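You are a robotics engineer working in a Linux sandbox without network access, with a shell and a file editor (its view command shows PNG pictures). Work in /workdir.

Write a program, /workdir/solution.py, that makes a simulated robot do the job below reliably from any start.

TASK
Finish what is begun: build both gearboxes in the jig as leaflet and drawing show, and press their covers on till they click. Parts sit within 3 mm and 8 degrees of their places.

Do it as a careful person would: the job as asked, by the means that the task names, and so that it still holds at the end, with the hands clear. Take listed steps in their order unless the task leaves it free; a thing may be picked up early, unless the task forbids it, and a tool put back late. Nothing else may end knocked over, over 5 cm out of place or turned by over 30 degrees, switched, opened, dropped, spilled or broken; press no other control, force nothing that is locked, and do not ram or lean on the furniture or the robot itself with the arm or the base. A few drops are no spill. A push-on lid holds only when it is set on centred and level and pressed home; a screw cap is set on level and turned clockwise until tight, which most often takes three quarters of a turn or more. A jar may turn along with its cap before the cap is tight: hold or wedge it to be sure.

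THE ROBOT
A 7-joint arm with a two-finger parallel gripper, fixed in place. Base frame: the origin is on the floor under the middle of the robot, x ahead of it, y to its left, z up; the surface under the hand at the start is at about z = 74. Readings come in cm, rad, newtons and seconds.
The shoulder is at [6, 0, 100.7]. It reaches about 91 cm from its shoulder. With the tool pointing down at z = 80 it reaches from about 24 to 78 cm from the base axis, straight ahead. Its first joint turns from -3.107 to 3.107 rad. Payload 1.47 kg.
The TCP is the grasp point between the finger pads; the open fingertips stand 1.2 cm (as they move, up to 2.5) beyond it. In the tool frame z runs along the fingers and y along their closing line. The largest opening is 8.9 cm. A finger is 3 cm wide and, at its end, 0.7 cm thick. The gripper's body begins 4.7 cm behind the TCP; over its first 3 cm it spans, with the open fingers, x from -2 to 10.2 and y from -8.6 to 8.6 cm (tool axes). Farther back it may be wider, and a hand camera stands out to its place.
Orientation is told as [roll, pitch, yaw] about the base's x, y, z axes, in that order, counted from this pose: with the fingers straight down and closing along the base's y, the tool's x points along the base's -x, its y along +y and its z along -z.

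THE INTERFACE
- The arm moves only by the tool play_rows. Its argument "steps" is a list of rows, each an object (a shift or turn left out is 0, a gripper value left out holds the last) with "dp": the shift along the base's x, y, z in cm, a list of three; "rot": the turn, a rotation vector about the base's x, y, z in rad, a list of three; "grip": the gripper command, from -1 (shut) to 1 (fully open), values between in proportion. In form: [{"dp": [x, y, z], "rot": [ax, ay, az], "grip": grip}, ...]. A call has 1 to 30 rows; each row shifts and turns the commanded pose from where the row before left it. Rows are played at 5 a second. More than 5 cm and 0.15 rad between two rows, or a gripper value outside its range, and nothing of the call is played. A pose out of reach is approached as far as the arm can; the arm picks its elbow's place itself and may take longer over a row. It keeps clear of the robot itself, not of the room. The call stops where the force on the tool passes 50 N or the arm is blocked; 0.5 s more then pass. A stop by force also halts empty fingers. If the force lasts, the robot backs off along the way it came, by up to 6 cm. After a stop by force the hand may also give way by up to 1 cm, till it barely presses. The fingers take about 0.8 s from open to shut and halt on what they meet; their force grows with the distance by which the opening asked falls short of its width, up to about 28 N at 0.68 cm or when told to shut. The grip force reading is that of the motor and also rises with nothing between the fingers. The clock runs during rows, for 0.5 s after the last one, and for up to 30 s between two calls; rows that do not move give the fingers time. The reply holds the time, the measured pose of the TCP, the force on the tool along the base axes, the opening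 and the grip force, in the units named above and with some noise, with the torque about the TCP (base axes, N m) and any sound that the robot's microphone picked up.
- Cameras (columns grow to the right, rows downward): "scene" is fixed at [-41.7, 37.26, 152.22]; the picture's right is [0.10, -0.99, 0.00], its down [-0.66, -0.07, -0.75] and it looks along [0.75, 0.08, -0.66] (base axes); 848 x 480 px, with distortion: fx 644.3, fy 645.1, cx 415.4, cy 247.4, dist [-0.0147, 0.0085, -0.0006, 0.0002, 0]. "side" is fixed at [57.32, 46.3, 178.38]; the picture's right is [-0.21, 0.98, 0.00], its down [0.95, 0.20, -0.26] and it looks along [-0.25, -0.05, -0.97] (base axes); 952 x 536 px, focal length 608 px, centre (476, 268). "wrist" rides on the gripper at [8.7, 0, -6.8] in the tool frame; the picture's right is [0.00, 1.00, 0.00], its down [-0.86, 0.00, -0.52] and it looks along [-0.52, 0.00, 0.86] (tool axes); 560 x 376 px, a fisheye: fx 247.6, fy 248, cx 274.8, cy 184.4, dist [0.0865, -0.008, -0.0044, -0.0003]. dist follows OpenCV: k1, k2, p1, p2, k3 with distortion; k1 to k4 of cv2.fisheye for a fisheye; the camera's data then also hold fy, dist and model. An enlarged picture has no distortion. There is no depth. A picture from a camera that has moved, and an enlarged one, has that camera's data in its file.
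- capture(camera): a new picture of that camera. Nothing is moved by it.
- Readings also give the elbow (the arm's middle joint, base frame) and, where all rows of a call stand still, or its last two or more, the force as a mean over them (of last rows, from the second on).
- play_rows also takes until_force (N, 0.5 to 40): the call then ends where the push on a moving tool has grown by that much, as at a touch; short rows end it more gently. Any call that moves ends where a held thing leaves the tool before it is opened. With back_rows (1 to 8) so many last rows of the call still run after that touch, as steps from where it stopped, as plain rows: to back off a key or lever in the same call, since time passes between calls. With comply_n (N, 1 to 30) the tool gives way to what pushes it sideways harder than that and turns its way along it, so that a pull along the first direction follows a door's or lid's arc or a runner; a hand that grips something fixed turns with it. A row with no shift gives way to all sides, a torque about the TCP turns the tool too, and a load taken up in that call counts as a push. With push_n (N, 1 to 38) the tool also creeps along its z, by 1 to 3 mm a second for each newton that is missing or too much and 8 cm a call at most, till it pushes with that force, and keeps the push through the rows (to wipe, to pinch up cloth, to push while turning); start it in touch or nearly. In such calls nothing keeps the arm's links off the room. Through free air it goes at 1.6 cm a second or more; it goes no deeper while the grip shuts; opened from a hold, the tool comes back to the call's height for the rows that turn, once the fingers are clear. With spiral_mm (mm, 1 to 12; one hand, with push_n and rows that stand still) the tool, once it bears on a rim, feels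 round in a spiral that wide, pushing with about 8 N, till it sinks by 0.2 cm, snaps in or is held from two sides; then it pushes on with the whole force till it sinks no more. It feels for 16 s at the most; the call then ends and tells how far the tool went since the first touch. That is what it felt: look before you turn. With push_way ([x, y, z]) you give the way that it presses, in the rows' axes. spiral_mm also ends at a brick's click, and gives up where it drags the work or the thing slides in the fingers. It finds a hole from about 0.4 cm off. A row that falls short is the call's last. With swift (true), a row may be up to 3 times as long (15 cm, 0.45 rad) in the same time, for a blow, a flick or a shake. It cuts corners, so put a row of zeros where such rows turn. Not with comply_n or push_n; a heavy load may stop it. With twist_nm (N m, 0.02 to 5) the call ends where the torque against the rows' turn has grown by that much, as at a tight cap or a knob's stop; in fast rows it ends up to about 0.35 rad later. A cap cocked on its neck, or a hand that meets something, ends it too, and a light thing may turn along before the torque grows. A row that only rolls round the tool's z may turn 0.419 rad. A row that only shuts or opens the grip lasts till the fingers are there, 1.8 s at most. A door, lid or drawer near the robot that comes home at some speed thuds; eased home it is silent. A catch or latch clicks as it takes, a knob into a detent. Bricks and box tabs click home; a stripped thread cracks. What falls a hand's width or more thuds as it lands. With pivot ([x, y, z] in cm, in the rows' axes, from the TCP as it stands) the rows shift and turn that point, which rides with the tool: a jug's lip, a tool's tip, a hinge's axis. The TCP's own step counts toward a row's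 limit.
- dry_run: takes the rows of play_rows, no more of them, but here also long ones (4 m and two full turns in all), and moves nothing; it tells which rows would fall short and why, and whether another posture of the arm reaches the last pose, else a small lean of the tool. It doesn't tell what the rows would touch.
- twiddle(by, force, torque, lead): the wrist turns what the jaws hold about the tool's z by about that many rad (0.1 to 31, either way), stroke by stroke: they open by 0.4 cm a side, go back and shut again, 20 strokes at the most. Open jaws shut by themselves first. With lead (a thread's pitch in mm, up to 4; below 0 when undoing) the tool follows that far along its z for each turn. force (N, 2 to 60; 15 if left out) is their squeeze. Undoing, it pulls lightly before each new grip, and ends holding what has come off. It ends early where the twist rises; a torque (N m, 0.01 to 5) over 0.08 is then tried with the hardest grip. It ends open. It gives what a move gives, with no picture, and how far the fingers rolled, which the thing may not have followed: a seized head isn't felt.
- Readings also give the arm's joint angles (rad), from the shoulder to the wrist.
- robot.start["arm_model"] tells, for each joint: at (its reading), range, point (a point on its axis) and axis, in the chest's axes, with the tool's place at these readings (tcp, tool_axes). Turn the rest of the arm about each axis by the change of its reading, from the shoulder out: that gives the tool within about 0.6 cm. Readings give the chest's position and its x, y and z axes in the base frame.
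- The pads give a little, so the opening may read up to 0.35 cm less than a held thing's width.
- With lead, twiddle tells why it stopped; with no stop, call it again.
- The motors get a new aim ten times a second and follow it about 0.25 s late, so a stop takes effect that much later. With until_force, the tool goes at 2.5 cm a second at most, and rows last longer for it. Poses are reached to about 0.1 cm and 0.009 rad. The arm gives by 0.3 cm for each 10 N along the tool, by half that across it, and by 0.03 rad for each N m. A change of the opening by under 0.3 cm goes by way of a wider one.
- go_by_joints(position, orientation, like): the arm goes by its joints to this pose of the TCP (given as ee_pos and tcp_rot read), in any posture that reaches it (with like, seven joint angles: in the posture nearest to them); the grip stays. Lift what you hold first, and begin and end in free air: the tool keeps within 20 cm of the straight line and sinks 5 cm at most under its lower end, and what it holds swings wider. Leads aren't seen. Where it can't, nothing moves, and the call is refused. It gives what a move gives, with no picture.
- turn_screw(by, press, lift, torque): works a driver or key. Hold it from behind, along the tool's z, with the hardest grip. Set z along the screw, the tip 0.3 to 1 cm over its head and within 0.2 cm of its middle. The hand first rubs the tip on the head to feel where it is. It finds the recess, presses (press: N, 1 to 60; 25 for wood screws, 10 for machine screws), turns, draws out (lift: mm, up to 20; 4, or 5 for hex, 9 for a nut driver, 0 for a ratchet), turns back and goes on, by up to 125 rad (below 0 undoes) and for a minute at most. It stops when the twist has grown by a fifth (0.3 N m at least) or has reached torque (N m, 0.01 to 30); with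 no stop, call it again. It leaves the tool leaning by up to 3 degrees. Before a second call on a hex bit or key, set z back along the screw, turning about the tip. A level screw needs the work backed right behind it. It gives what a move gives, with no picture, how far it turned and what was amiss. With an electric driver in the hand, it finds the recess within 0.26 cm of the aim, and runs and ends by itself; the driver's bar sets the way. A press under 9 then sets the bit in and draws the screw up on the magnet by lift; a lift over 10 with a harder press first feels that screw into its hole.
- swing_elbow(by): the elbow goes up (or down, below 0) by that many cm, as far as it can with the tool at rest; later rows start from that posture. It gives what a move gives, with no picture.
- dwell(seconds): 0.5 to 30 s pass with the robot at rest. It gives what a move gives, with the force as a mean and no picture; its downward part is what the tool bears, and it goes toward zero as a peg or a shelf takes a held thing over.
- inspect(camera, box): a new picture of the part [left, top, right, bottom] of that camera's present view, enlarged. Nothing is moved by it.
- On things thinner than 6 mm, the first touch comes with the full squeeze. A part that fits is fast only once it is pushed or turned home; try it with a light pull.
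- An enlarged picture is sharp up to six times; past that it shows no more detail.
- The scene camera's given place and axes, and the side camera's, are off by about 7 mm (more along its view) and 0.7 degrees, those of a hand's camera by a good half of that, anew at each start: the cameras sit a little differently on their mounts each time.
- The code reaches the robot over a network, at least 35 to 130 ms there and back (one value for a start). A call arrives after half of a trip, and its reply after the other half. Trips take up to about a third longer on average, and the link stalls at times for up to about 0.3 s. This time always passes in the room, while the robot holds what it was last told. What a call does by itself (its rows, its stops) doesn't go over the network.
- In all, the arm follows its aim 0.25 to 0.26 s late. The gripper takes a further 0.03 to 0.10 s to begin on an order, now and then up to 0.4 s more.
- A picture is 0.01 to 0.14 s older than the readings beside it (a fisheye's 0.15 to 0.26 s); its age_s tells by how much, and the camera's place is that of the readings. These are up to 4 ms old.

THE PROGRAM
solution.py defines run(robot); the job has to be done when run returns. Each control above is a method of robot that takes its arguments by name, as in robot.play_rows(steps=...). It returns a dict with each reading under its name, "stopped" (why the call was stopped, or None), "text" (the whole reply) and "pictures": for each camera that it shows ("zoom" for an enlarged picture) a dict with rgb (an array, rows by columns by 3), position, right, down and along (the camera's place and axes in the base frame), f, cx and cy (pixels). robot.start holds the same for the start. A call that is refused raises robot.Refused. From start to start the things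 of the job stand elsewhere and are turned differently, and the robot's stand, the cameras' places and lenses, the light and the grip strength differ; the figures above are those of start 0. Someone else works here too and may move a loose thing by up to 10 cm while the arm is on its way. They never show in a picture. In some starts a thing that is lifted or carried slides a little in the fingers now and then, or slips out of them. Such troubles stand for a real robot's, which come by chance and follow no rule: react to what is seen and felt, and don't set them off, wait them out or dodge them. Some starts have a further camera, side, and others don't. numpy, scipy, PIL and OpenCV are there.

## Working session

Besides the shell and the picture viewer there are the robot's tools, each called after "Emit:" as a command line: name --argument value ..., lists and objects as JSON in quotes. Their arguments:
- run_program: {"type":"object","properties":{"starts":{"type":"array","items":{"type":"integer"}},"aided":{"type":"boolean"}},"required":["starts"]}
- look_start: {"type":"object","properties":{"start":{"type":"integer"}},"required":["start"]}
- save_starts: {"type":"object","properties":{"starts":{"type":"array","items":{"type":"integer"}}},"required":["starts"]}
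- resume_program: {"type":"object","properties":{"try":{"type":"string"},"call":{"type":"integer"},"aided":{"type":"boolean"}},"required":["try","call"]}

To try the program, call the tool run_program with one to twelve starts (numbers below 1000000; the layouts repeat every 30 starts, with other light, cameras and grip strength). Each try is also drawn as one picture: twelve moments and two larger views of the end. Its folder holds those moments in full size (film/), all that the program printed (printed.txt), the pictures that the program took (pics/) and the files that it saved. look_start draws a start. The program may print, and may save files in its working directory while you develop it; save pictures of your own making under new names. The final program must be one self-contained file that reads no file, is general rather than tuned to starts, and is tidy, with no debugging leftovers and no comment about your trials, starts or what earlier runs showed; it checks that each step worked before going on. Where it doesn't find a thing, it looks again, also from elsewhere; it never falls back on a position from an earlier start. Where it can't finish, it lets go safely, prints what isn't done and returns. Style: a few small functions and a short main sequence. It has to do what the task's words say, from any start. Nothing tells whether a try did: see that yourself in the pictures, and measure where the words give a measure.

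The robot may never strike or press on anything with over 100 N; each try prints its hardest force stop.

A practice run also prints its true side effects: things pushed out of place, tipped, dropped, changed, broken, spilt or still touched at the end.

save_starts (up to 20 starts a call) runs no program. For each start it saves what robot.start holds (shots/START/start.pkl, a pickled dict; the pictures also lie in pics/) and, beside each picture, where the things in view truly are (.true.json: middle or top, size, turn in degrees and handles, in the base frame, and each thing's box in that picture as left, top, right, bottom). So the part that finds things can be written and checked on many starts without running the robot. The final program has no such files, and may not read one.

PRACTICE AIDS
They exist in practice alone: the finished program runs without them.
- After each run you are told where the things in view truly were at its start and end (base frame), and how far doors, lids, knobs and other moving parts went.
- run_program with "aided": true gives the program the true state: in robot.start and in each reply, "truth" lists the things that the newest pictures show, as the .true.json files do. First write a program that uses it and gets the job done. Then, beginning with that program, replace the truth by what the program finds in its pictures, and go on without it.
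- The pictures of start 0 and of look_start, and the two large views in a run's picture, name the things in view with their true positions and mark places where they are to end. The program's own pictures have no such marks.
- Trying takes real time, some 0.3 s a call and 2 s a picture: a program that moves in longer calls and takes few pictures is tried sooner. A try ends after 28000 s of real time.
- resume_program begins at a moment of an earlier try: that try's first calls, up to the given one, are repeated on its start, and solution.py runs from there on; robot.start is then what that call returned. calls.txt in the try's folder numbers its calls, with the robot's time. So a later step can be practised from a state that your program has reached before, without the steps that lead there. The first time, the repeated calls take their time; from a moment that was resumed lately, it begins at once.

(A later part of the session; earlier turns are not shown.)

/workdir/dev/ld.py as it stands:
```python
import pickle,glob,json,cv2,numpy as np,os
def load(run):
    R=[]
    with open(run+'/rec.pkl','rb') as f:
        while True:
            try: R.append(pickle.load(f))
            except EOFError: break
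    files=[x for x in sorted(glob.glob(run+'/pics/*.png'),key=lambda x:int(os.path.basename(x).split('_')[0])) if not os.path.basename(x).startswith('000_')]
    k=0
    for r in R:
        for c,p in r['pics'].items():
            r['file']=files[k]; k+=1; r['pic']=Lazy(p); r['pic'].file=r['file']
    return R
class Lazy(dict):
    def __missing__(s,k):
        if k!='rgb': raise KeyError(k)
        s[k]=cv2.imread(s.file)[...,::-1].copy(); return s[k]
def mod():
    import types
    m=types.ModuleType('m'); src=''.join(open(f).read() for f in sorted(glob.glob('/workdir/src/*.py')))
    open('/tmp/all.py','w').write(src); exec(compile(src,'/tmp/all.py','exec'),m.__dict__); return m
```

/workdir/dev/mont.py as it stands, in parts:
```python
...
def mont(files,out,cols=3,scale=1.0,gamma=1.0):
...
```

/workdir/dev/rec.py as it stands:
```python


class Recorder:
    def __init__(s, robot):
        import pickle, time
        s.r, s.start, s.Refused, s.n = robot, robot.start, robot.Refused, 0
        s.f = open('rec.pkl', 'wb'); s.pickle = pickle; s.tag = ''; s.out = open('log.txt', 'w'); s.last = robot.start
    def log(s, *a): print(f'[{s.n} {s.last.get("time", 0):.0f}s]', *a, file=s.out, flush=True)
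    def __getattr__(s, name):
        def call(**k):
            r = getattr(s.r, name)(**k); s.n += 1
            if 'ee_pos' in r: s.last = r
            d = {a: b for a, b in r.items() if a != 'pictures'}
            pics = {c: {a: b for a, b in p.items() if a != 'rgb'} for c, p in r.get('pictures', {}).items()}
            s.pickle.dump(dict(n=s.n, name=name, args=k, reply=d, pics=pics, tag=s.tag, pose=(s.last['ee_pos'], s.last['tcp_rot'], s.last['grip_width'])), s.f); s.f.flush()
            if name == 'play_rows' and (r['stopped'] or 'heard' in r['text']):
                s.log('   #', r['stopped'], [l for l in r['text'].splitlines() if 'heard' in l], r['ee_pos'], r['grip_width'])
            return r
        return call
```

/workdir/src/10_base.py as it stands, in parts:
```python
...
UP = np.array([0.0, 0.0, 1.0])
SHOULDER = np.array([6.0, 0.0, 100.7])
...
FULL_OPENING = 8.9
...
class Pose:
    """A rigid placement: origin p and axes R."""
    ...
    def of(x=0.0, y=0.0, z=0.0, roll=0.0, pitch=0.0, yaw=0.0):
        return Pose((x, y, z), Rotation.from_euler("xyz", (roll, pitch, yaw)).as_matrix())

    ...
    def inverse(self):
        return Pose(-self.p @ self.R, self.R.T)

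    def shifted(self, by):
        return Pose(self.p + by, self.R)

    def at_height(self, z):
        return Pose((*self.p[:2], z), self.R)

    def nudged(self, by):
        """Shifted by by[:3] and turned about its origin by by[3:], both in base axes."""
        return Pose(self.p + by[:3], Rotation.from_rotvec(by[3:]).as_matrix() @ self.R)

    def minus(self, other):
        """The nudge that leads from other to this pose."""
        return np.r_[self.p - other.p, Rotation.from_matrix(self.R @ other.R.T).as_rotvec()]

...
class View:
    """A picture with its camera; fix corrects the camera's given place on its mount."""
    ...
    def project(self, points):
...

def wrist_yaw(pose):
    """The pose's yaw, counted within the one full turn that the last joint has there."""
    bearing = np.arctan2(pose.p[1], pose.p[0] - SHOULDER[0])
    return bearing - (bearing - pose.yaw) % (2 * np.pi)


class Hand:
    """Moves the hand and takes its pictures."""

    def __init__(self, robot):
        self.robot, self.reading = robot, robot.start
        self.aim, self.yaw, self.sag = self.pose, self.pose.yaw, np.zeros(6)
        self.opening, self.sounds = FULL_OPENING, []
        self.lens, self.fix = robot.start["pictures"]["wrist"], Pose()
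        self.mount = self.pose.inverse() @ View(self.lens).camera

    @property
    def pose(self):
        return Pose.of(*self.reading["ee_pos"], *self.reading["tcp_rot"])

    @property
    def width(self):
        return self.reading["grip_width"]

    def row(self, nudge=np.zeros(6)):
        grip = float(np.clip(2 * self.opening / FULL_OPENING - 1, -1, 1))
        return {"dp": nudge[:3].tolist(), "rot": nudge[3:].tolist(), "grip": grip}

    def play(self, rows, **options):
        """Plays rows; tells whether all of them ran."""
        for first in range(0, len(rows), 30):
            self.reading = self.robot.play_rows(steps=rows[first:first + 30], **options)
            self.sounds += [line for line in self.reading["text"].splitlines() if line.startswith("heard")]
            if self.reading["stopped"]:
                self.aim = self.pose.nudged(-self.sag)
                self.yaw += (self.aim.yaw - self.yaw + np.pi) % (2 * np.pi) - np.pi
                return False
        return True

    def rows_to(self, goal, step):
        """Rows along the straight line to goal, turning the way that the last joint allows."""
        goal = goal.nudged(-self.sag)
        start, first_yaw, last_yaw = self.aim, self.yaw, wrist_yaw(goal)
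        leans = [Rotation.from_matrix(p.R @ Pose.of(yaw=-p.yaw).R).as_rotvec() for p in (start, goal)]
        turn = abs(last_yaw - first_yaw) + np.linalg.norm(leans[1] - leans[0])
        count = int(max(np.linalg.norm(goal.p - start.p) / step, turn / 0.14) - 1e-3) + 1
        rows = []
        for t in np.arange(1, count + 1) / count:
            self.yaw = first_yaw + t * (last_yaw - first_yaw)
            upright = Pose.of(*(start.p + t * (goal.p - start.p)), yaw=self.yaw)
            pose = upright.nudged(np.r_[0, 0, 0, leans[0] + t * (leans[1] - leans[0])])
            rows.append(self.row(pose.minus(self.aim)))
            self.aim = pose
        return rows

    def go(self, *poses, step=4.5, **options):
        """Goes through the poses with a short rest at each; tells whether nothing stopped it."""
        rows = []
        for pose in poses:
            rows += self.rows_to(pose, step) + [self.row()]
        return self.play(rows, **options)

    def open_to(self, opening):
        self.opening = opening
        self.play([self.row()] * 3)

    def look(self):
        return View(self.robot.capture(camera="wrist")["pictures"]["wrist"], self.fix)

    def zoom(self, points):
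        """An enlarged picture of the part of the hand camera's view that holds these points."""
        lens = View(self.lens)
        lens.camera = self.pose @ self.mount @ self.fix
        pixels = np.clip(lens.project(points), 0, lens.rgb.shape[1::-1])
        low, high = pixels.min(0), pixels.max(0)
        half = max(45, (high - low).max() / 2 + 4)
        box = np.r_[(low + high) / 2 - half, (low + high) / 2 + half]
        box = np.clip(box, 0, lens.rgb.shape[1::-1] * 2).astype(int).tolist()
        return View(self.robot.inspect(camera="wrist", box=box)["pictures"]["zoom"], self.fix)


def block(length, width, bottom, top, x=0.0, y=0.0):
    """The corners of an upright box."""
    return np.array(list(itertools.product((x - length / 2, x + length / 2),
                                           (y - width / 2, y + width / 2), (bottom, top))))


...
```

```bash
cd /workdir && ls dev runs/008_start3; python3 - <<'E'
import json
T=json.load(open('shots/0/pics/000_side.true.json'))
print({k:v for k,v in T.items() if k!='things'})
seen=set()
for t in T['things']:
    if t['name'] not in seen: print(t); seen.add(t['name'])
E
cat runs/008_start3/solution.py 2>/dev/null | head -150
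```

```text
dev:
cal3.pkl
corr3.npy
geo.py
lay.py
ld.py
lib0.py
lib1.py
mont.py
rec.py

runs/008_start3:
calls.txt
film
film.png
log.txt
pics
printed.txt
shots.pkl
solution.py
{'time_s': 0.0}
{'name': 'housing half', 'centre': [36.0, 37.2, 75.4], 'size': [11.4, 2.6, 1.1], 'yaw': -45.0, 'tilt': 0, 'foot_top_z': [74.9, 76.0], 'box': [420, 276, 482, 323]}
{'name': 'can motor', 'centre': [13.8, 33.8, 74.8], 'size': [3.2, 1.9, 1.5], 'yaw': 77.0, 'tilt': 0, 'foot_top_z': [74.0, 75.5], 'box': [448, 174, 467, 189]}
{'name': 'crown wheel', 'centre': [18.9, 59.7, 75.6], 'size': [1.4, 1.4, 2.2], 'yaw': -45.0, 'tilt': 90, 'foot_top_z': [74.9, 76.3], 'box': [591, 229, 599, 239]}
{'name': 'stop pawl', 'centre': [22.0, 56.6, 75.5], 'size': [2.4, 0.8, 2.2], 'yaw': -45.0, 'tilt': 90, 'foot_top_z': [75.1, 75.9], 'box': [567, 241, 579, 252]}
{'name': 'step wheel', 'centre': [25.1, 53.5, 75.6], 'size': [1.3, 1.3, 2.2], 'yaw': -45.0, 'tilt': 90, 'foot_top_z': [74.9, 76.2], 'box': [550, 255, 558, 265]}
{'name': 'cam wheel', 'centre': [28.2, 50.4, 75.6], 'size': [1.4, 1.4, 2.2], 'yaw': -45.0, 'tilt': 90, 'foot_top_z': [74.9, 76.3], 'box': [530, 268, 538, 278]}
{'name': 'slide rack', 'centre': [20.3, 36.7, 74.3], 'size': [4.6, 1.2, 0.6], 'yaw': -49.0, 'tilt': 0, 'foot_top_z': [74.0, 74.6], 'box': [455, 213, 479, 227]}
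{'name': 'housing cover', 'centre': [26.6, 26.8, 74.5], 'size': [11.4, 2.6, 1.0], 'yaw': -8.0, 'tilt': 0, 'foot_top_z': [74.0, 75.0], 'box': [388, 208, 423, 271]}
import numpy as np, cv2, pickle
from scipy.spatial.transform import Rotation as Rot
np.set_printoptions(precision=3,suppress=True,linewidth=200)
def rz(deg): return Rot.from_euler('z', deg, degrees=True).as_matrix()
class Arm:
    def __init__(s, robot):
        s.r = robot; s.last = robot.start; s.grip = 1.0; s.sync()
    def sync(s): s.cp, s.cR = s.pos, s.rot
    @property
    def pos(s): return np.array(s.last['ee_pos'], float)
    @property
    def rot(s): return Rot.from_euler('xyz', s.last['tcp_rot']).as_matrix()
    def rows(s, steps, **k):
        s.last = s.r.play_rows(steps=steps, **k); return s.last
    def move(s, p=None, R=None, grip=None, step=4.0, hold=1, **k):
        d = np.zeros(3) if p is None else np.array(p, float) - s.cp
        rv = np.zeros(3) if R is None else Rot.from_matrix(R @ s.cR.T).as_rotvec()
        n = int(max(1, np.ceil(np.linalg.norm(d)/step), np.ceil(np.linalg.norm(rv)/0.14)))
        if grip is not None: s.grip = grip
        rows = [dict(dp=(d/n).tolist(), rot=(rv/n).tolist(), grip=s.grip) for _ in range(n)] + [dict(grip=s.grip)]*hold
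        s.cp = s.cp + d; s.cR = Rot.from_rotvec(rv).as_matrix() @ s.cR
        for i in range(0, len(rows), 30):
            s.rows(rows[i:i+30], **k)
            if s.last['stopped']: s.sync(); break
        return s.last
    def err(s): return np.r_[(s.pos-s.cp)*10, Rot.from_matrix(s.rot@s.cR.T).as_rotvec()*1000].round(1)
def G(w): return w/8.9*2-1
def fish(cam, P):
    d = np.asarray(P, float) - cam['position']
    x, y, z = d @ cam['right'], d @ cam['down'], d @ cam['along']
    r = np.hypot(x, y); t = np.arctan2(r, z); k = cam['dist']
    td = t*(1+k[0]*t**2+k[1]*t**4+k[2]*t**6+k[3]*t**8)
    return np.array([cam['cx']+cam['f']*td*x/r, cam['cy']+cam['fy']*td*y/r])
def run(robot):
    a = Arm(robot); out=open('log.txt','w'); shots=[]
    def P(*x): print(*x,file=out,flush=True)
    cam0 = robot.start['pictures']['wrist']
    def look(tag, X, w):
        R = a.rot; cam = dict(cam0)
        cam['position'] = a.pos + R @ (cam0['position'] - robot.start['ee_pos'])
        for k in ('right','down','along'): cam[k] = R @ cam0[k]
        u, v = fish(cam, X)
        box = [max(0,int(u-w/2)), max(0,int(v-w/2)), min(560,int(u+w/2)), min(376,int(v+w/2))]
        r = robot.inspect(camera='wrist', box=box)
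        shots.append(dict(tag=tag, pic=r['pictures']['zoom'], read={k:v for k,v in a.last.items() if k not in('pictures',)}))
        pickle.dump(shots, open('shots.pkl','wb'))
        return r
    def exact(p, R):
        p=np.array(p,float); a.move(p+[0,0,0.4], R); bias=a.pos-a.cp; L=[]
        for i in range(8):
            if i: 
                a.cp0=a.cp; d=p-bias-a.cp; a.cp=p-bias
                a.rows([dict(dp=(d+[0,0,.4]).tolist()),dict(dp=[0,0,-.4]),dict()])
            else: a.move(p-bias, step=0.5)
            e=a.pos-p; L.append((e*10).round(1).tolist())
            if np.abs(e).max()<0.031: break
            bias=bias+e/(i+1.3)
        P('   exact',L)
    def pick(p, yaw, w0, w1):
        a.move([p[0],p[1],82], rz(yaw), grip=G(w0), hold=0); exact(p, rz(yaw))
        a.move(grip=G(w1), hold=5); P('  grip', a.last['grip_width'], a.last['grip_force'], a.last['ft_force'])
        a.move(a.cp+[0,0,1],step=.5,hold=0); a.move([a.cp[0],a.cp[1],82]); P('  lifted', a.last['grip_width'], a.last['grip_force'])
        look('held', a.pos+[0,0,-2.3], 80)
    def place(p, yaw, w):
        a.move([p[0],p[1],82], rz(yaw), hold=0); exact(p, rz(yaw)); P('  at', a.last['ft_force'], a.last['grip_width'])
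        look('at', a.pos+[0,0,-2.3], 80)
        a.move(grip=G(w), hold=4); a.move([p[0],p[1],83]); 
        r=look('after', [p[0],p[1],76], 100)
        for t in r.get('truth',[]):
            if abs(t['centre'][0]-H[0])<1.5 and abs(t['centre'][1]-H[1])<7: P('     ',t['name'],t['centre'],t['yaw'],t['tilt'])
    H=np.array([42.4,-9.1])
    a.move([44.6,-5,82], rz(-90), grip=G(.05))
    for st in (.4,.8,.25):
      L=[]
      for i in range(8):
        a.rows([dict(dp=[0,0,st]),dict(dp=[0,0,-st]),dict()]); L.append(a.err())
      P(st,np.mean(L,0),np.std(L,0),a.last['joint angles'])
    d=np.array([np.cos(np.radians(126)),np.sin(np.radians(126))])
    P('motor'); pick([*(np.array([39.8,10.6])-.3*d),74.5+2.5],-234,3.2,1.4); place([42.4,-9.1+4.15,76.08+2.5],-90,2.6)
    for name,y,u in [('crown',18.9,-1.73),('pawl',14.5,.23),('step',10.1,-.76),('cam',5.7,1.25)]:
        P(name); pick([45.54,y,75.6-.25+2.5],-90,3.0,1.8); place([42.4,-9.1-u,76.08+2.5],-90,2.7)
    d=np.array([np.cos(np.radians(-178)),np.sin(np.radians(-178))]); n=np.array([-d[1],d[0]])
    P('rack'); pick([*(np.array([39.9,-33.9])-.6*d+.26*n),74.35+2.48],-178,2.2,.2); place([42.4+.215,-9.1-3.71,76.08+2.48],-90,1.3)
    d=np.array([np.cos(np.radians(125)),np.sin(np.radians(125))])
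    P('cover'); pick([*(np.array([32.2,-15.4])-.5*d),74.35+2.48],-235,4,1.8)
    a.move([42.4,-9.1+.5,82], rz(-90)); exact([42.4,-9.1+.5,76.35+2.48+.5], rz(-90)); look('at', a.pos+[0,0,-2.3], 180)
    r=a.move(a.cp-[0,0,1],step=.1,until_force=4); P(r['ee_pos'],r['ft_force'],r['text'].split('grip_force')[1])
    r=a.move(a.cp-[0,0,1],step=.1,until_force=15); P(r['ee_pos'],r['ft_force'],r['text'].split('grip_force')[1]); look('at', a.pos+[0,0,-2.3], 180)
    a.move(grip=G(3.4),hold=3); a.move(a.cp+[0,0,4],grip=G(.05),hold=4); r=look('after',[*H,77],180); P([t for t in r['truth'] if 'cover' in t['name']])
    def brief(r): P('  ', r['time'], r['ee_pos'], r['ft_force'], [l for l in r['text'].split('\n') if l.split(':')[0] not in r], list(r)[8:])
    for du in (0,-4,4):
      for f in (15,25,38):
        a.move([42.4,-9.1-du,80.2]); a.move([42.4,-9.1-du,79.7]); P(du,f); r=a.move(hold=8,push_n=f); brief(r); a.sync(); a.move(a.cp+[0,0,1.5])
    a.move(a.cp+[0,0,4]); r=look('after',[*H,77],180); P([t for t in r['truth'] if 'cover' in t['name']])
```

```bash
cd /workdir && python3 - <<'E'
import sys; sys.path.insert(0,'dev')
from ld import *; from mont import mont
R=load('runs/009_start0')
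print([(r['tag'],r['file'].split('/')[-1]) for r in R if 'file' in r])
mont([r['file'] for r in R if 'file' in r and r['tag']=='over']+[r['file'] for r in R if 'file' in r and r['tag']=='cal'][:1],'v/a.jpg',3,0.9)
mont([r['file'] for r in R if 'file' in r and r['tag'] not in('over','cal')][:8],'v/b.jpg',4,0.75)
E
```

```text
[('cal', '003_zoom.png'), ('cal', '006_zoom.png'), ('cal', '008_zoom.png'), ('cal', '011_zoom.png'), ('cal', '013_zoom.png'), ('over', '017_wrist.png'), ('over', '019_wrist.png'), ('over', '021_wrist.png'), ('over', '024_wrist.png'), ('over', '026_wrist.png'), ('housing', '028_zoom.png'), ('housing', '031_zoom.png'), ('housing', '033_zoom.png'), ('housing', '035_zoom.png'), ('can motor', '041_zoom.png'), ('slide rack', '046_zoom.png'), ('can motor', '048_zoom.png'), ('housing cover', '052_zoom.png'), ('housing cover', '056_zoom.png')]
```

View /workdir/v/a.jpg

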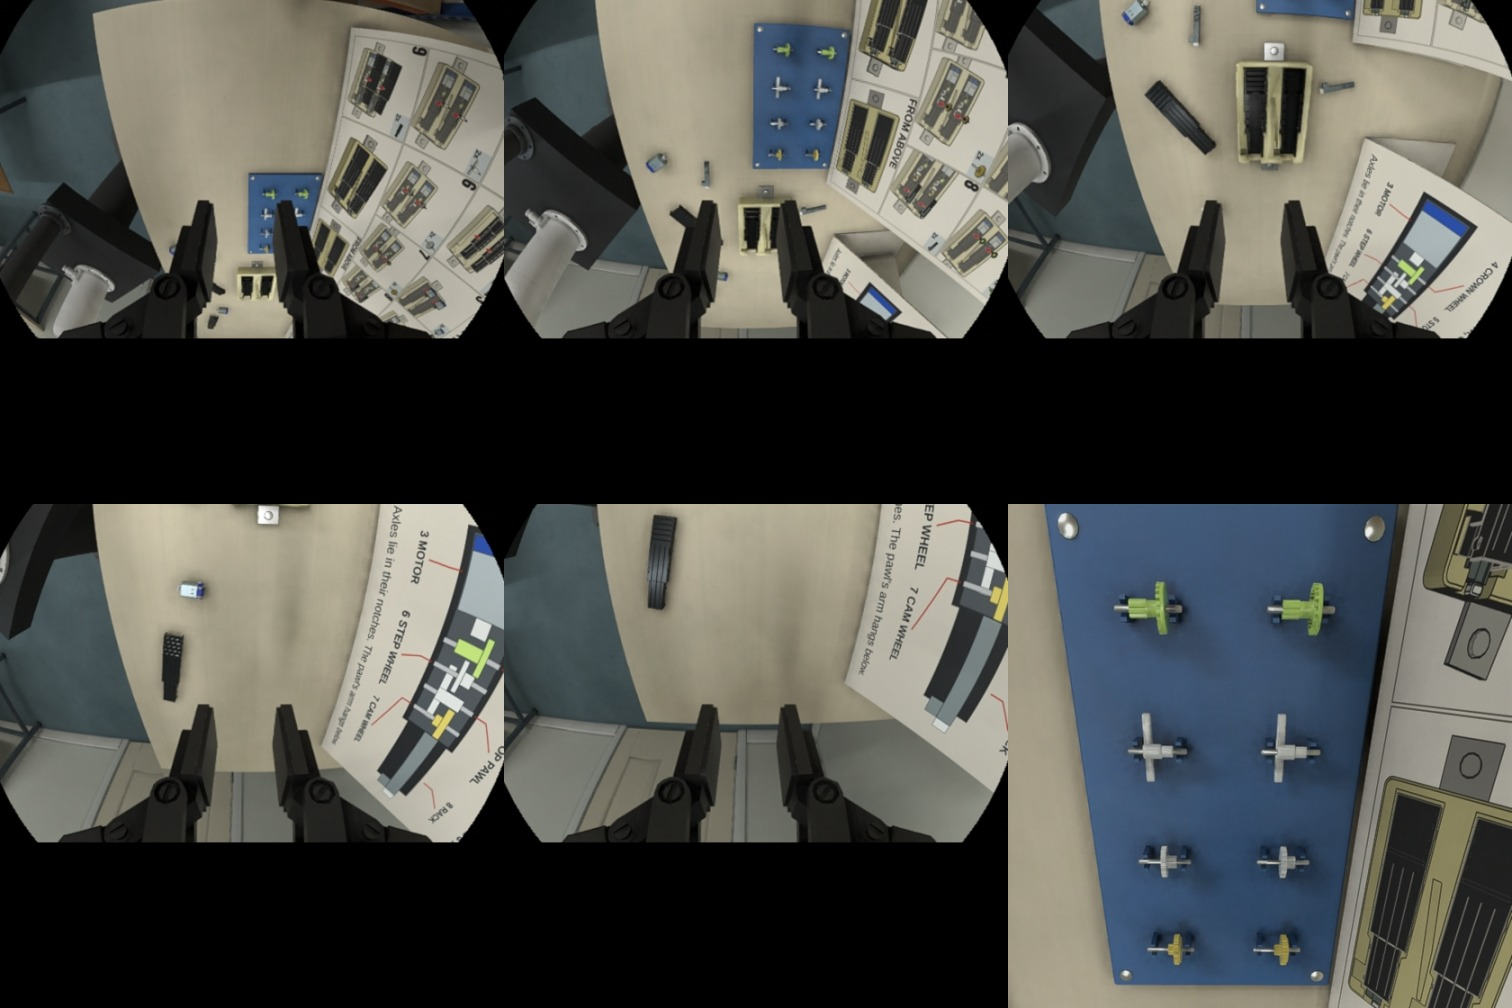

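View /workdir/v/b.jpg

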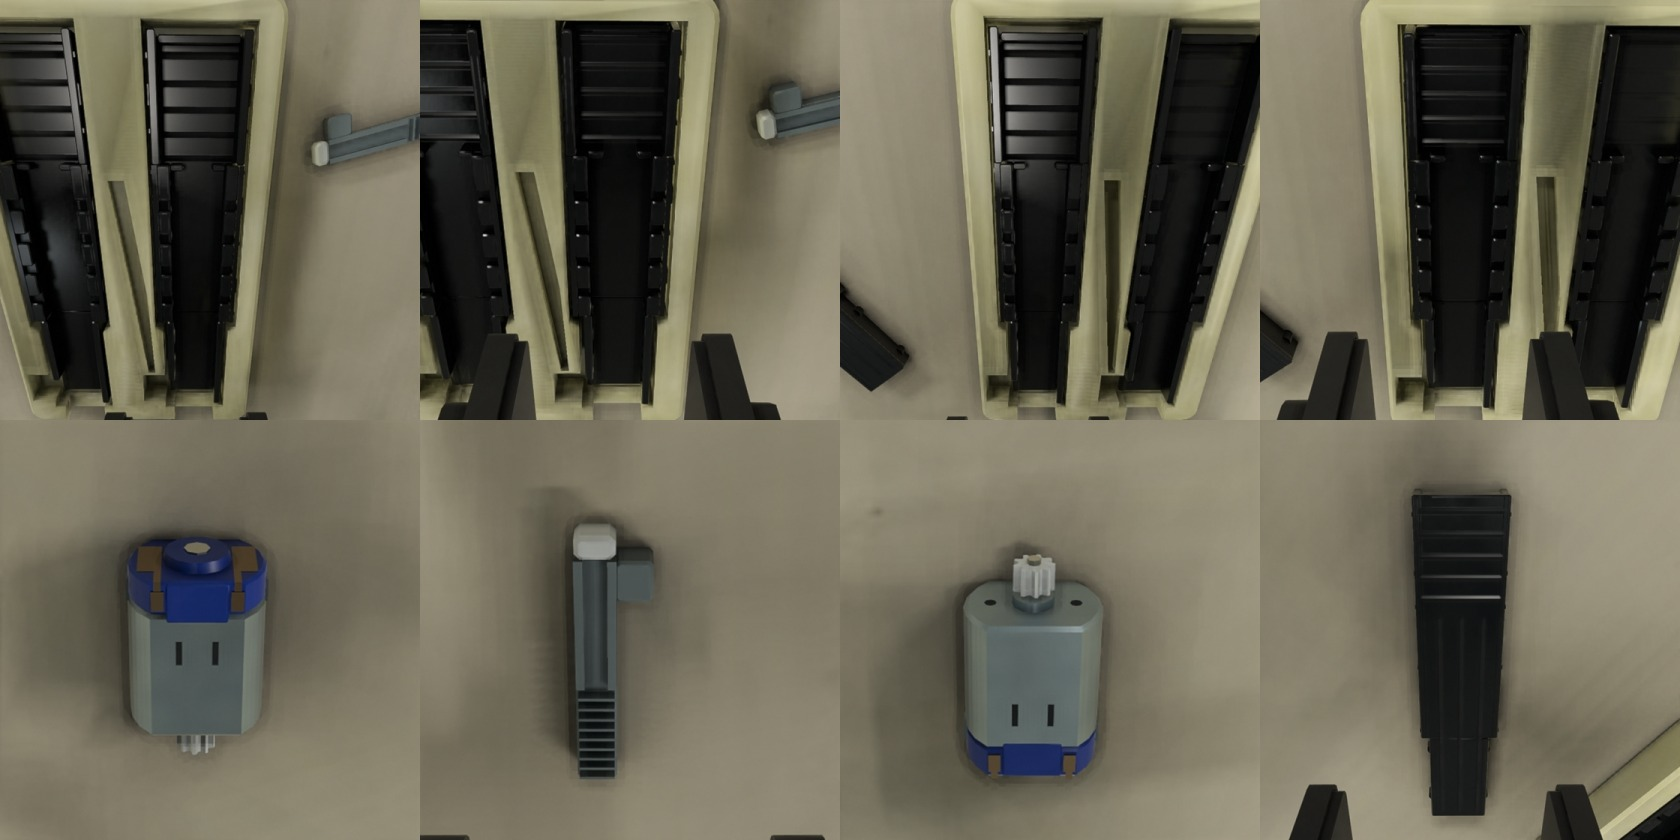

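```bash
cd /workdir && python3 - <<'E'
s=open('src/10_base.py').read()
a=s.index('class Hand:'); b=s.index('def block(')
new='''class Hand:
    """Moves the hand and takes its pictures."""

    def __init__(self, robot):
        self.robot, self.reading = robot, robot.start
        self.sag, self.opening, self.sounds = np.zeros(6), FULL_OPENING, []
        self.lens, self.fix = robot.start["pictures"]["wrist"], Pose()
        self.mount = self.pose.inverse() @ View(self.lens).camera
        self.take_stock()

    @property
    def pose(self):
        return Pose.of(*self.reading["ee_pos"], *self.reading["tcp_rot"])

    @property
    def width(self):
        return self.reading["grip_width"]

    def take_stock(self):
        """Takes the present pose as the one that the next row starts from."""
        joints, self.aim = self.reading["joint angles"], self.pose
        rough = bearing(self.aim) - np.pi - joints[6]
        self.yaw = rough + wrapped(self.aim.yaw - rough)

    def row(self, nudge=np.zeros(6)):
        grip = float(np.clip(2 * self.opening / FULL_OPENING - 1, -1, 1))
        return {"dp": nudge[:3].tolist(), "rot": nudge[3:].tolist(), "grip": grip}

    def play(self, rows, **options):
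        """Plays rows; tells whether all of them ran."""
        for first in range(0, len(rows), 30):
            self.reading = self.robot.play_rows(steps=rows[first:first + 30], **options)
            self.sounds += [line for line in self.reading["text"].splitlines() if line.startswith("heard")]
            if self.reading["stopped"] or "out of reach" in self.reading["text"]:
                self.take_stock()
                return False
        return True

    def rows_to(self, goal, step):
        """Rows along the straight line to goal, turning the way that the last joint allows."""
        goal = goal.nudged(-self.sag)
        start, first_yaw, last_yaw = self.aim, self.yaw, wrist_yaw(goal)
        leans = [Rotation.from_matrix(p.R @ Pose.of(yaw=-p.yaw).R).as_rotvec() for p in (start, goal)]
        turn = abs(last_yaw - first_yaw) + np.linalg.norm(leans[1] - leans[0])
        count = int(max(np.linalg.norm(goal.p - start.p) / step, turn / 0.14) - 1e-3) + 1
        rows = []
        for t in np.arange(1, count + 1) / count:
            self.yaw = first_yaw + t * (last_yaw - first_yaw)
            upright = Pose.of(*(start.p + t * (goal.p - start.p)), yaw=self.yaw)
            pose = upright.nudged(np.r_[0, 0, 0, leans[0] + t * (leans[1] - leans[0])])
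            rows.append(self.row(pose.minus(self.aim)))
            self.aim = pose
        return rows

    def go(self, *poses, step=4.5, **options):
        """Goes through the poses with a short rest at each; tells whether nothing stopped it."""
        rows = []
        for pose in poses:
            rows += self.rows_to(pose, step) + [self.row()]
        return self.play(rows, **options)

    def settle(self, goal, tolerance=(0.04, 0.03, 0.04)):
        """Comes down on goal again and again, till it is met within the tolerance (hand axes)."""
        for count in range(1, 9):
            miss = self.pose.minus(goal)
            if (np.abs(miss[:3] @ goal.R) < tolerance).all() and np.abs(miss[3:]).max() < 0.01:
                return True
            self.sag += (self.pose.minus(self.aim) - self.sag) / (count + 0.2)
            if not self.play(self.rows_to(goal.shifted(0.4 * UP), 1) + self.rows_to(goal, 1) + [self.row()]):
                return False
        return np.abs(self.pose.minus(goal)[:3]).max() < 0.1

    def open_to(self, opening):
        self.opening = opening
        self.play([self.row()] * 3)

    def look(self):
        return View(self.robot.capture(camera="wrist")["pictures"]["wrist"], self.fix)

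    def zoom(self, points):
        """An enlarged picture of the part of the hand camera's view that holds these points."""
        lens = View(self.lens)
        lens.camera = self.pose @ self.mount @ self.fix
        pixels = np.clip(lens.project(points), 0, lens.rgb.shape[1::-1])
        low, high = pixels.min(0), pixels.max(0)
        half = max(45, (high - low).max() / 2 + 4)
        box = np.r_[(low + high) / 2 - half, (low + high) / 2 + half]
        box = np.clip(box, 0, lens.rgb.shape[1::-1] * 2).astype(int).tolist()
        return View(self.robot.inspect(camera="wrist", box=box)["pictures"]["zoom"], self.fix)


'''
s=s[:a]+new+s[b:]
a=s.index('def wrist_yaw'); b=s.index('class Hand:')
s=s[:a]+'''def wrapped(angle):
    return (angle + np.pi) % (2 * np.pi) - np.pi


def bearing(pose):
    return np.arctan2(pose.p[1], pose.p[0] - SHOULDER[0])


def wrist_yaw(pose):
    """The pose's yaw, counted within the one full turn that the last joint has there."""
    return bearing(pose) - (bearing(pose) - pose.yaw) % (2 * np.pi)


'''+s[b:]
open('src/10_base.py','w').write(s)
E
cat > dev/aided1.py <<'E'


def run(robot):
    np.set_printoptions(precision=2, suppress=True, linewidth=200)
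    truth = robot.start['truth']; robot = Recorder(robot); h = Hand(robot); L = robot.log
    def tp(t): return Pose.of(*t['centre'], yaw=np.radians(t['yaw']))
    def see(points=None):
        if points is None: h.look()
        else: h.zoom(points)
        return robot.lastpic['truth']
    def near(T, name, p): 
        c = [t for t in T if t['name'] == name]
        return min(c, key=lambda t: np.linalg.norm(np.array(t['centre']) - p)) if c else None
    H = [t for t in truth if t['name'] == 'housing half']
    jig = Pose.of(*np.mean([t['centre'] for t in H], 0)[:2], 74, yaw=np.radians(H[0]['yaw']))
    inv = jig.inverse()
    def travel(goal, z=83):
        a, b = inv(h.aim.p), inv(goal.p)
        up = h.aim.at_height(max(z, min(h.aim.p[2], 100)))
        if abs(wrist_yaw(goal) - h.yaw) > .3:
            ok = h.go(up, Pose(jig((a[0], min(a[1], -5), up.p[2] - 74)), h.aim.R), Pose(jig((b[0], min(b[1], -5), z - 74)), goal.R), goal.at_height(z))
        else: ok = h.go(up, goal.at_height(z))
        if not ok: L('travel stopped', h.reading['text'])
        return ok
    h.opening = 3; travel(jig @ Pose.of(0, -5, 0), 92)
    h.reading = robot.swing_elbow(by=30); L('elbow', h.reading['elbow']); h.take_stock()
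    # name: grip offset (x, y), tip z, open, shut, release, seat u, v
    K = {'can motor': (-.3, 0, 74.5, 3.2, 1.4, 2.6, -3.85, 0), 'crown wheel': (0, 0, 75.42, 3, 1.8, 2.7, -1.73, 0), 'stop pawl': (0, 0, 75.42, 3, 1.8, 2.7, .23, 0),
         'step wheel': (0, 0, 75.42, 3, 1.8, 2.7, -.76, 0), 'cam wheel': (0, 0, 75.42, 3, 1.8, 2.7, 1.25, 0),
         'slide rack': (-.6, .26, 74.35, 2.2, .2, 1.3, 4.31, -.06), 'housing cover': (-.5, 0, 74.35, 4, 1.8, 3.4, 0, 0)}
    def report(T, box, tag):
        b = tp(near(T, 'housing half', box.p)); out = []
        for t in T:
            q = b.inverse()(t['centre'])
            if t['name'] in K and abs(q[1]) < 1.8 and abs(q[0]) < 7:
                k = K[t['name']]; out.append(f"{t['name'][:5]} {q[0]-k[6]:.2f} {q[1]-k[7]:.2f} z{t['centre'][2]} y{t['yaw']-np.degrees(jig.yaw):.0f} t{t['tilt']}")
        L('   ', tag, inv(b.p)[:2], ' | '.join(out))
    for name, k in K.items():
        for t, box in zip([t for t in truth if t['name'] == name], H):
            box = tp(box); part = tp(t)
            if name == 'stop pawl': part = part @ Pose.of(0.05)
            if np.hypot(part.p[0] - 6, part.p[1]) > 71: L('skip far', name); continue
            flip = 0 if 'wheel' in name or 'pawl' in name else np.pi * ((inv @ part).R[1, 0] < 0)
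            grip = Pose.of(k[0], k[1], 0, yaw=flip)
            h.opening = k[3]
            for _ in range(3):
                g = (part @ grip).at_height(k[2] + 2.49); travel(g)
                t2 = near(see(), name, part.p)
                if t2 and np.linalg.norm(np.array(t2['centre']) - t['centre']) > .3: L('MOVED', t, t2); t = t2; part = tp(t)
                else: break
            if not (h.go(g.shifted(2 * UP)) and h.go(g, step=.5, until_force=8)): L('blocked', name); continue
            h.settle(g); e = h.pose.minus(g)[:3] @ g.R
            h.opening = k[4]; h.play([h.row()] * 5); w0 = h.width; hold = h.pose.inverse() @ part
            def inhand(tag):
                t3 = near(see(h.pose(block(3, 3, -3, -2))), name, h.pose(hold.p))
                if t3 is None: L('  LOST', tag, h.width); return
                q = h.pose.inverse() @ tp(t3); d = q.p - hold.p + [.05 * (name == 'stop pawl'), 0, 0]
                if np.abs(d).max() > .12 or abs(h.width - w0) > .05 or t3['tilt'] != t['tilt']: L('  SLID', tag, d, round(np.degrees(wrapped(q.yaw - hold.yaw))), t3['tilt'], h.width)
            L(name, 'grip', w0, e)
            h.go(g.shifted(1.5 * UP), step=.5); h.go(g.at_height(83)); inhand('lifted')
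            seat = box @ Pose.of(k[6], k[7]); goal = (seat @ hold.inverse()).at_height(76.08 + 2.49 + (name == 'housing cover') * .8)
            travel(goal, 82); robot.tag = 'housing'
            box = tp(near(see(box(block(12, 3, .6, .6))), 'housing half', box.p)); robot.tag = ''
            seat = box @ Pose.of(k[6], k[7]); goal = (seat @ hold.inverse()).at_height(goal.p[2])
            if h.width < w0 - .3: L('  DROPPED', h.width); see(); continue
            h.go(goal.shifted(1 * UP)); h.go(goal, step=.4, until_force=5); h.settle(goal); inhand('at seat')
            if name == 'housing cover':
                h.go(goal.shifted(-1 * UP), step=.1, until_force=4); L('  press', h.pose.p[2], h.sounds[-2:])
                h.go(h.aim.shifted(-1 * UP), step=.1, until_force=12); L('  press', h.pose.p[2], h.sounds[-2:])
            h.open_to(k[5]); h.go(h.aim.at_height(83)); robot.tag = 'after'
            report(see(box(block(12, 3, .6, .6))), box, 'after'); robot.tag = ''
    h.go(h.aim.at_height(92))
E
sed -i "s/            if 'ee_pos' in r: s.last = r/            if 'ee_pos' in r: s.last = r\n            if r.get('pictures'): s.lastpic = r/" dev/rec.py
cat src/10_base.py dev/rec.py dev/aided1.py > solution.py
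```

```text
(no output)
```

Emit:
run_program --starts '[1,2,4,20]' --aided true

```text
start 1: the program ran to its end; ended at 450 s after 359 calls; force stops 0; side effects: none; picture: runs/010_start1/film.png
truly, at the start (base frame, cm): housing half middle [50.1, 23.1, 75.4], turned -45.0 degrees; can motor middle [48.9, 34.5, 74.8], turned 88.0 degrees; crown wheel middle [33.0, 45.6, 75.6], turned -45.0 degrees; stop pawl middle [36.1, 42.5, 75.5], turned -45.0 degrees; step wheel middle [39.3, 39.4, 75.6], turned -45.0 degrees; cam wheel middle [42.4, 36.3, 75.6], turned -45.0 degrees; slide rack middle [30.1, 27.0, 74.3], turned -97.0 degrees; housing half middle [47.0, 20.0, 75.4], turned -45.0 degrees; can motor middle [58.7, 20.8, 74.8], turned -33.0 degrees; crown wheel middle [29.5, 42.1, 75.6], turned -45.0 degrees; stop pawl middle [32.6, 39.0, 75.5], turned -45.0 degrees; step wheel middle [35.7, 35.8, 75.6], turned -45.0 degrees; cam wheel middle [38.8, 32.7, 75.6], turned -45.0 degrees; slide rack middle [50.1, 8.0, 74.3], turned 166.0 degrees; housing cover middle [64.0, 10.6, 74.5], turned -126.0 degrees; housing cover middle [39.1, 12.9, 74.5], turned 178.0 degrees
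truly, at the end (base frame, cm): housing half middle [50.2, 23.1, 75.4], turned -45.0 degrees; can motor middle [47.5, 25.8, 75.9], turned -46.0 degrees; crown wheel middle [48.9, 24.3, 75.8], turned -45.0 degrees; stop pawl middle [50.4, 22.9, 75.7], turned -45.0 degrees; step wheel middle [49.7, 23.6, 75.8], turned -45.0 degrees; cam wheel middle [51.1, 22.1, 75.8], turned -45.0 degrees; slide rack middle [30.0, 27.0, 74.3], turned -97.0 degrees; housing half middle [47.1, 19.9, 75.4], turned -45.0 degrees; can motor middle [58.7, 20.8, 74.8], turned -33.0 degrees; crown wheel middle [45.9, 21.1, 75.8], turned -45.0 degrees; stop pawl middle [47.3, 19.7, 75.7], turned -45.0 degrees; step wheel middle [46.5, 20.4, 75.8], turned -46.0 degrees; cam wheel middle [47.9, 19.0, 75.8], turned -45.0 degrees; slide rack middle [50.2, 16.9, 75.4], turned -45.0 degrees; housing cover middle [50.2, 23.1, 76.5], turned -45.0 degrees; housing cover middle [47.1, 19.9, 76.5], turned -45.0 degrees

start 2: the program ran to its end; ended at 461 s after 379 calls; force stops 0; side effects: none; picture: runs/010_start2/film.png
truly, at the start (base frame, cm): housing half middle [43.0, 37.2, 75.4], turned -45.0 degrees; can motor middle [23.2, 30.1, 74.8], turned -24.0 degrees; crown wheel middle [26.0, 59.7, 75.6], turned -45.0 degrees; stop pawl middle [29.1, 56.6, 75.5], turned -45.0 degrees; step wheel middle [32.2, 53.5, 75.6], turned -45.0 degrees; cam wheel middle [35.3, 50.4, 75.6], turned -45.0 degrees; slide rack middle [47.0, 41.3, 74.3], turned 100.0 degrees; housing half middle [39.9, 34.1, 75.4], turned -45.0 degrees; can motor middle [30.8, 40.5, 74.8], turned -40.0 degrees; crown wheel middle [22.4, 56.2, 75.6], turned -45.0 degrees; stop pawl middle [25.5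, 53.1, 75.5], turned -45.0 degrees; step wheel middle [28.6, 50.0, 75.6], turned -45.0 degrees; cam wheel middle [31.8, 46.9, 75.6], turned -45.0 degrees; slide rack middle [29.9, 34.3, 74.3], turned -164.0 degrees; housing cover middle [53.8, 10.4, 74.5], turned -111.0 degrees; housing cover middle [43.5, 15.4, 74.5], turned 16.0 degrees
truly, at the end (base frame, cm): housing half middle [43.0, 37.2, 75.4], turned -45.0 degrees; can motor middle [40.2, 40.0, 75.9], turned -45.0 degrees; crown wheel middle [41.8, 38.5, 75.8], turned -45.0 degrees; stop pawl middle [43.1, 37.1, 75.7], turned -45.0 degrees; cam wheel middle [43.9, 36.3, 75.8], turned -45.0 degrees; slide rack middle [46.1, 34.1, 75.4], turned -45.0 degrees; housing half middle [40.1, 34.1, 75.4], turned -45.0 degrees; can motor middle [37.4, 36.7, 75.9], turned -45.0 degrees; crown wheel middle [38.9, 35.2, 75.8], turned -45.0 degrees; stop pawl middle [40.3, 33.8, 75.7], turned -45.0 degrees; slide rack middle [29.9, 34.2, 74.3], turned -164.0 degrees; housing cover middle [43.0, 37.2, 76.5], turned -45.0 degrees; housing cover middle [40.1, 34.1, 76.5], turned -45.0 degrees; gearbox drawing middle [75.3, 36.8, 87.3], turned -48.0 degrees; gearbox leaflet middle [45.8, 70.3, 87.3], turned -45.0 degrees

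start 4: the program ran to its end; ended at 425 s after 341 calls; force stops 0; side effects: none; picture: runs/010_start4/film.png
truly, at the start (base frame, cm): housing half middle [46.8, -9.1, 75.4], turned -90.0 degrees; can motor middle [45.6, 25.0, 74.8], turned -118.0 degrees; crown wheel middle [50.6, 18.9, 75.6], turned -90.0 degrees; stop pawl middle [50.6, 14.5, 75.5], turned -90.0 degrees; step wheel middle [50.6, 10.1, 75.6], turned -90.0 degrees; cam wheel middle [50.6, 5.7, 75.6], turned -90.0 degrees; slide rack middle [53.3, -39.9, 74.3], turned -114.0 degrees; housing half middle [42.4, -9.1, 75.4], turned -90.0 degrees; can motor middle [56.9, 7.7, 74.8], turned -153.0 degrees; crown wheel middle [45.6, 18.9, 75.6], turned -90.0 degrees; stop pawl middle [45.6, 14.5, 75.5], turned -90.0 degrees; step wheel middle [45.6, 10.1, 75.6], turned -90.0 degrees; cam wheel middle [45.6, 5.7, 75.6], turned -90.0 degrees; slide rack middle [33.1, -37.7, 74.3], turned 6.0 degrees; housing cover middle [42.6, -22.8, 74.5], turned 152.0 degrees; housing cover middle [54.1, -19.4, 74.5], turned 70.0 degrees
truly, at the end (base frame, cm): housing half middle [46.9, -9.1, 75.4], turned -90.0 degrees; can motor middle [46.9, -5.3, 75.9], turned -90.0 degrees; crown wheel middle [46.9, -7.4, 75.8], turned -90.0 degrees; stop pawl middle [46.9, -9.3, 75.7], turned -90.0 degrees; step wheel middle [46.9, -8.4, 75.8], turned -90.0 degrees; cam wheel middle [46.9, -10.3, 75.8], turned -90.0 degrees; slide rack middle [46.9, -13.4, 75.4], turned -90.0 degrees; housing half middle [42.4, -9.2, 75.4], turned -90.0 degrees; can motor middle [42.4, -5.3, 75.9], turned -90.0 degrees; crown wheel middle [42.4, -7.5, 75.8], turned -89.0 degrees; stop pawl middle [42.3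, -9.4, 75.7], turned -90.0 degrees; step wheel middle [42.3, -8.4, 75.8], turned -90.0 degrees; cam wheel middle [42.3, -10.4, 75.8], turned -90.0 degrees; slide rack middle [42.7, -13.6, 75.7], turned -90.0 degrees; housing cover middle [46.9, -9.1, 76.5], turned -90.0 degrees; housing cover middle [42.4, -9.2, 76.5], turned -90.0 degrees

start 20: the program ran to its end; ended at 471 s after 370 calls; force stops 0; side effects: none; picture: runs/010_start20/film.png
truly, at the start (base frame, cm): housing half middle [46.8, -19.1, 75.4], turned -90.0 degrees; can motor middle [34.2, -9.0, 74.8], turned 92.0 degrees; crown wheel middle [50.6, 8.9, 75.6], turned -90.0 degrees; stop pawl middle [50.6, 4.5, 75.5], turned -90.0 degrees; step wheel middle [50.6, 0.1, 75.6], turned -90.0 degrees; cam wheel middle [50.6, -4.3, 75.6], turned -90.0 degrees; slide rack middle [33.1, -31.0, 74.3], turned 14.0 degrees; housing half middle [42.4, -19.1, 75.4], turned -90.0 degrees; can motor middle [31.2, 15.7, 74.8], turned 98.0 degrees; crown wheel middle [45.6, 8.9, 75.6], turned -90.0 degrees; stop pawl middle [45.6, 4.5, 75.5], turned -90.0 degrees; step wheel middle [45.6, 0.1, 75.6], turned -90.0 degrees; cam wheel middle [45.6, -4.3, 75.6], turned -90.0 degrees; slide rack middle [53.6, -18.8, 74.3], turned 92.0 degrees; housing cover middle [32.4, -21.3, 74.5], turned 158.0 degrees; housing cover middle [34.6, -39.7, 74.5], turned 76.0 degrees
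truly, at the end (base frame, cm): housing half middle [46.8, -19.2, 75.4], turned -90.0 degrees; can motor middle [46.8, -15.4, 75.9], turned -91.0 degrees; crown wheel middle [46.9, -17.5, 75.8], turned -91.0 degrees; stop pawl middle [46.9, -19.4, 75.7], turned -90.0 degrees; step wheel middle [46.9, -18.5, 75.8], turned -90.0 degrees; cam wheel middle [46.8, -20.4, 75.8], turned -90.0 degrees; slide rack middle [46.9, -23.5, 75.4], turned -89.0 degrees; housing half middle [42.3, -19.2, 75.4], turned -90.0 degrees; can motor middle [42.3, -15.3, 75.9], turned -90.0 degrees; crown wheel middle [42.3, -17.5, 75.8], turned -90.0 degrees; stop pawl middle [42.4, -19.4, 75.7], turned -90.0 degrees; step wheel middle [42.4, -18.4, 75.8], turned -90.0 degrees; cam wheel middle [42.2, -20.4, 75.8], turned -90.0 degrees; slide rack middle [42.3, -23.5, 75.4], turned -90.0 degrees; housing cover middle [46.8, -19.2, 76.5], turned -90.0 degrees; housing cover middle [42.3, -19.2, 76.5], turned -90.0 degrees
```

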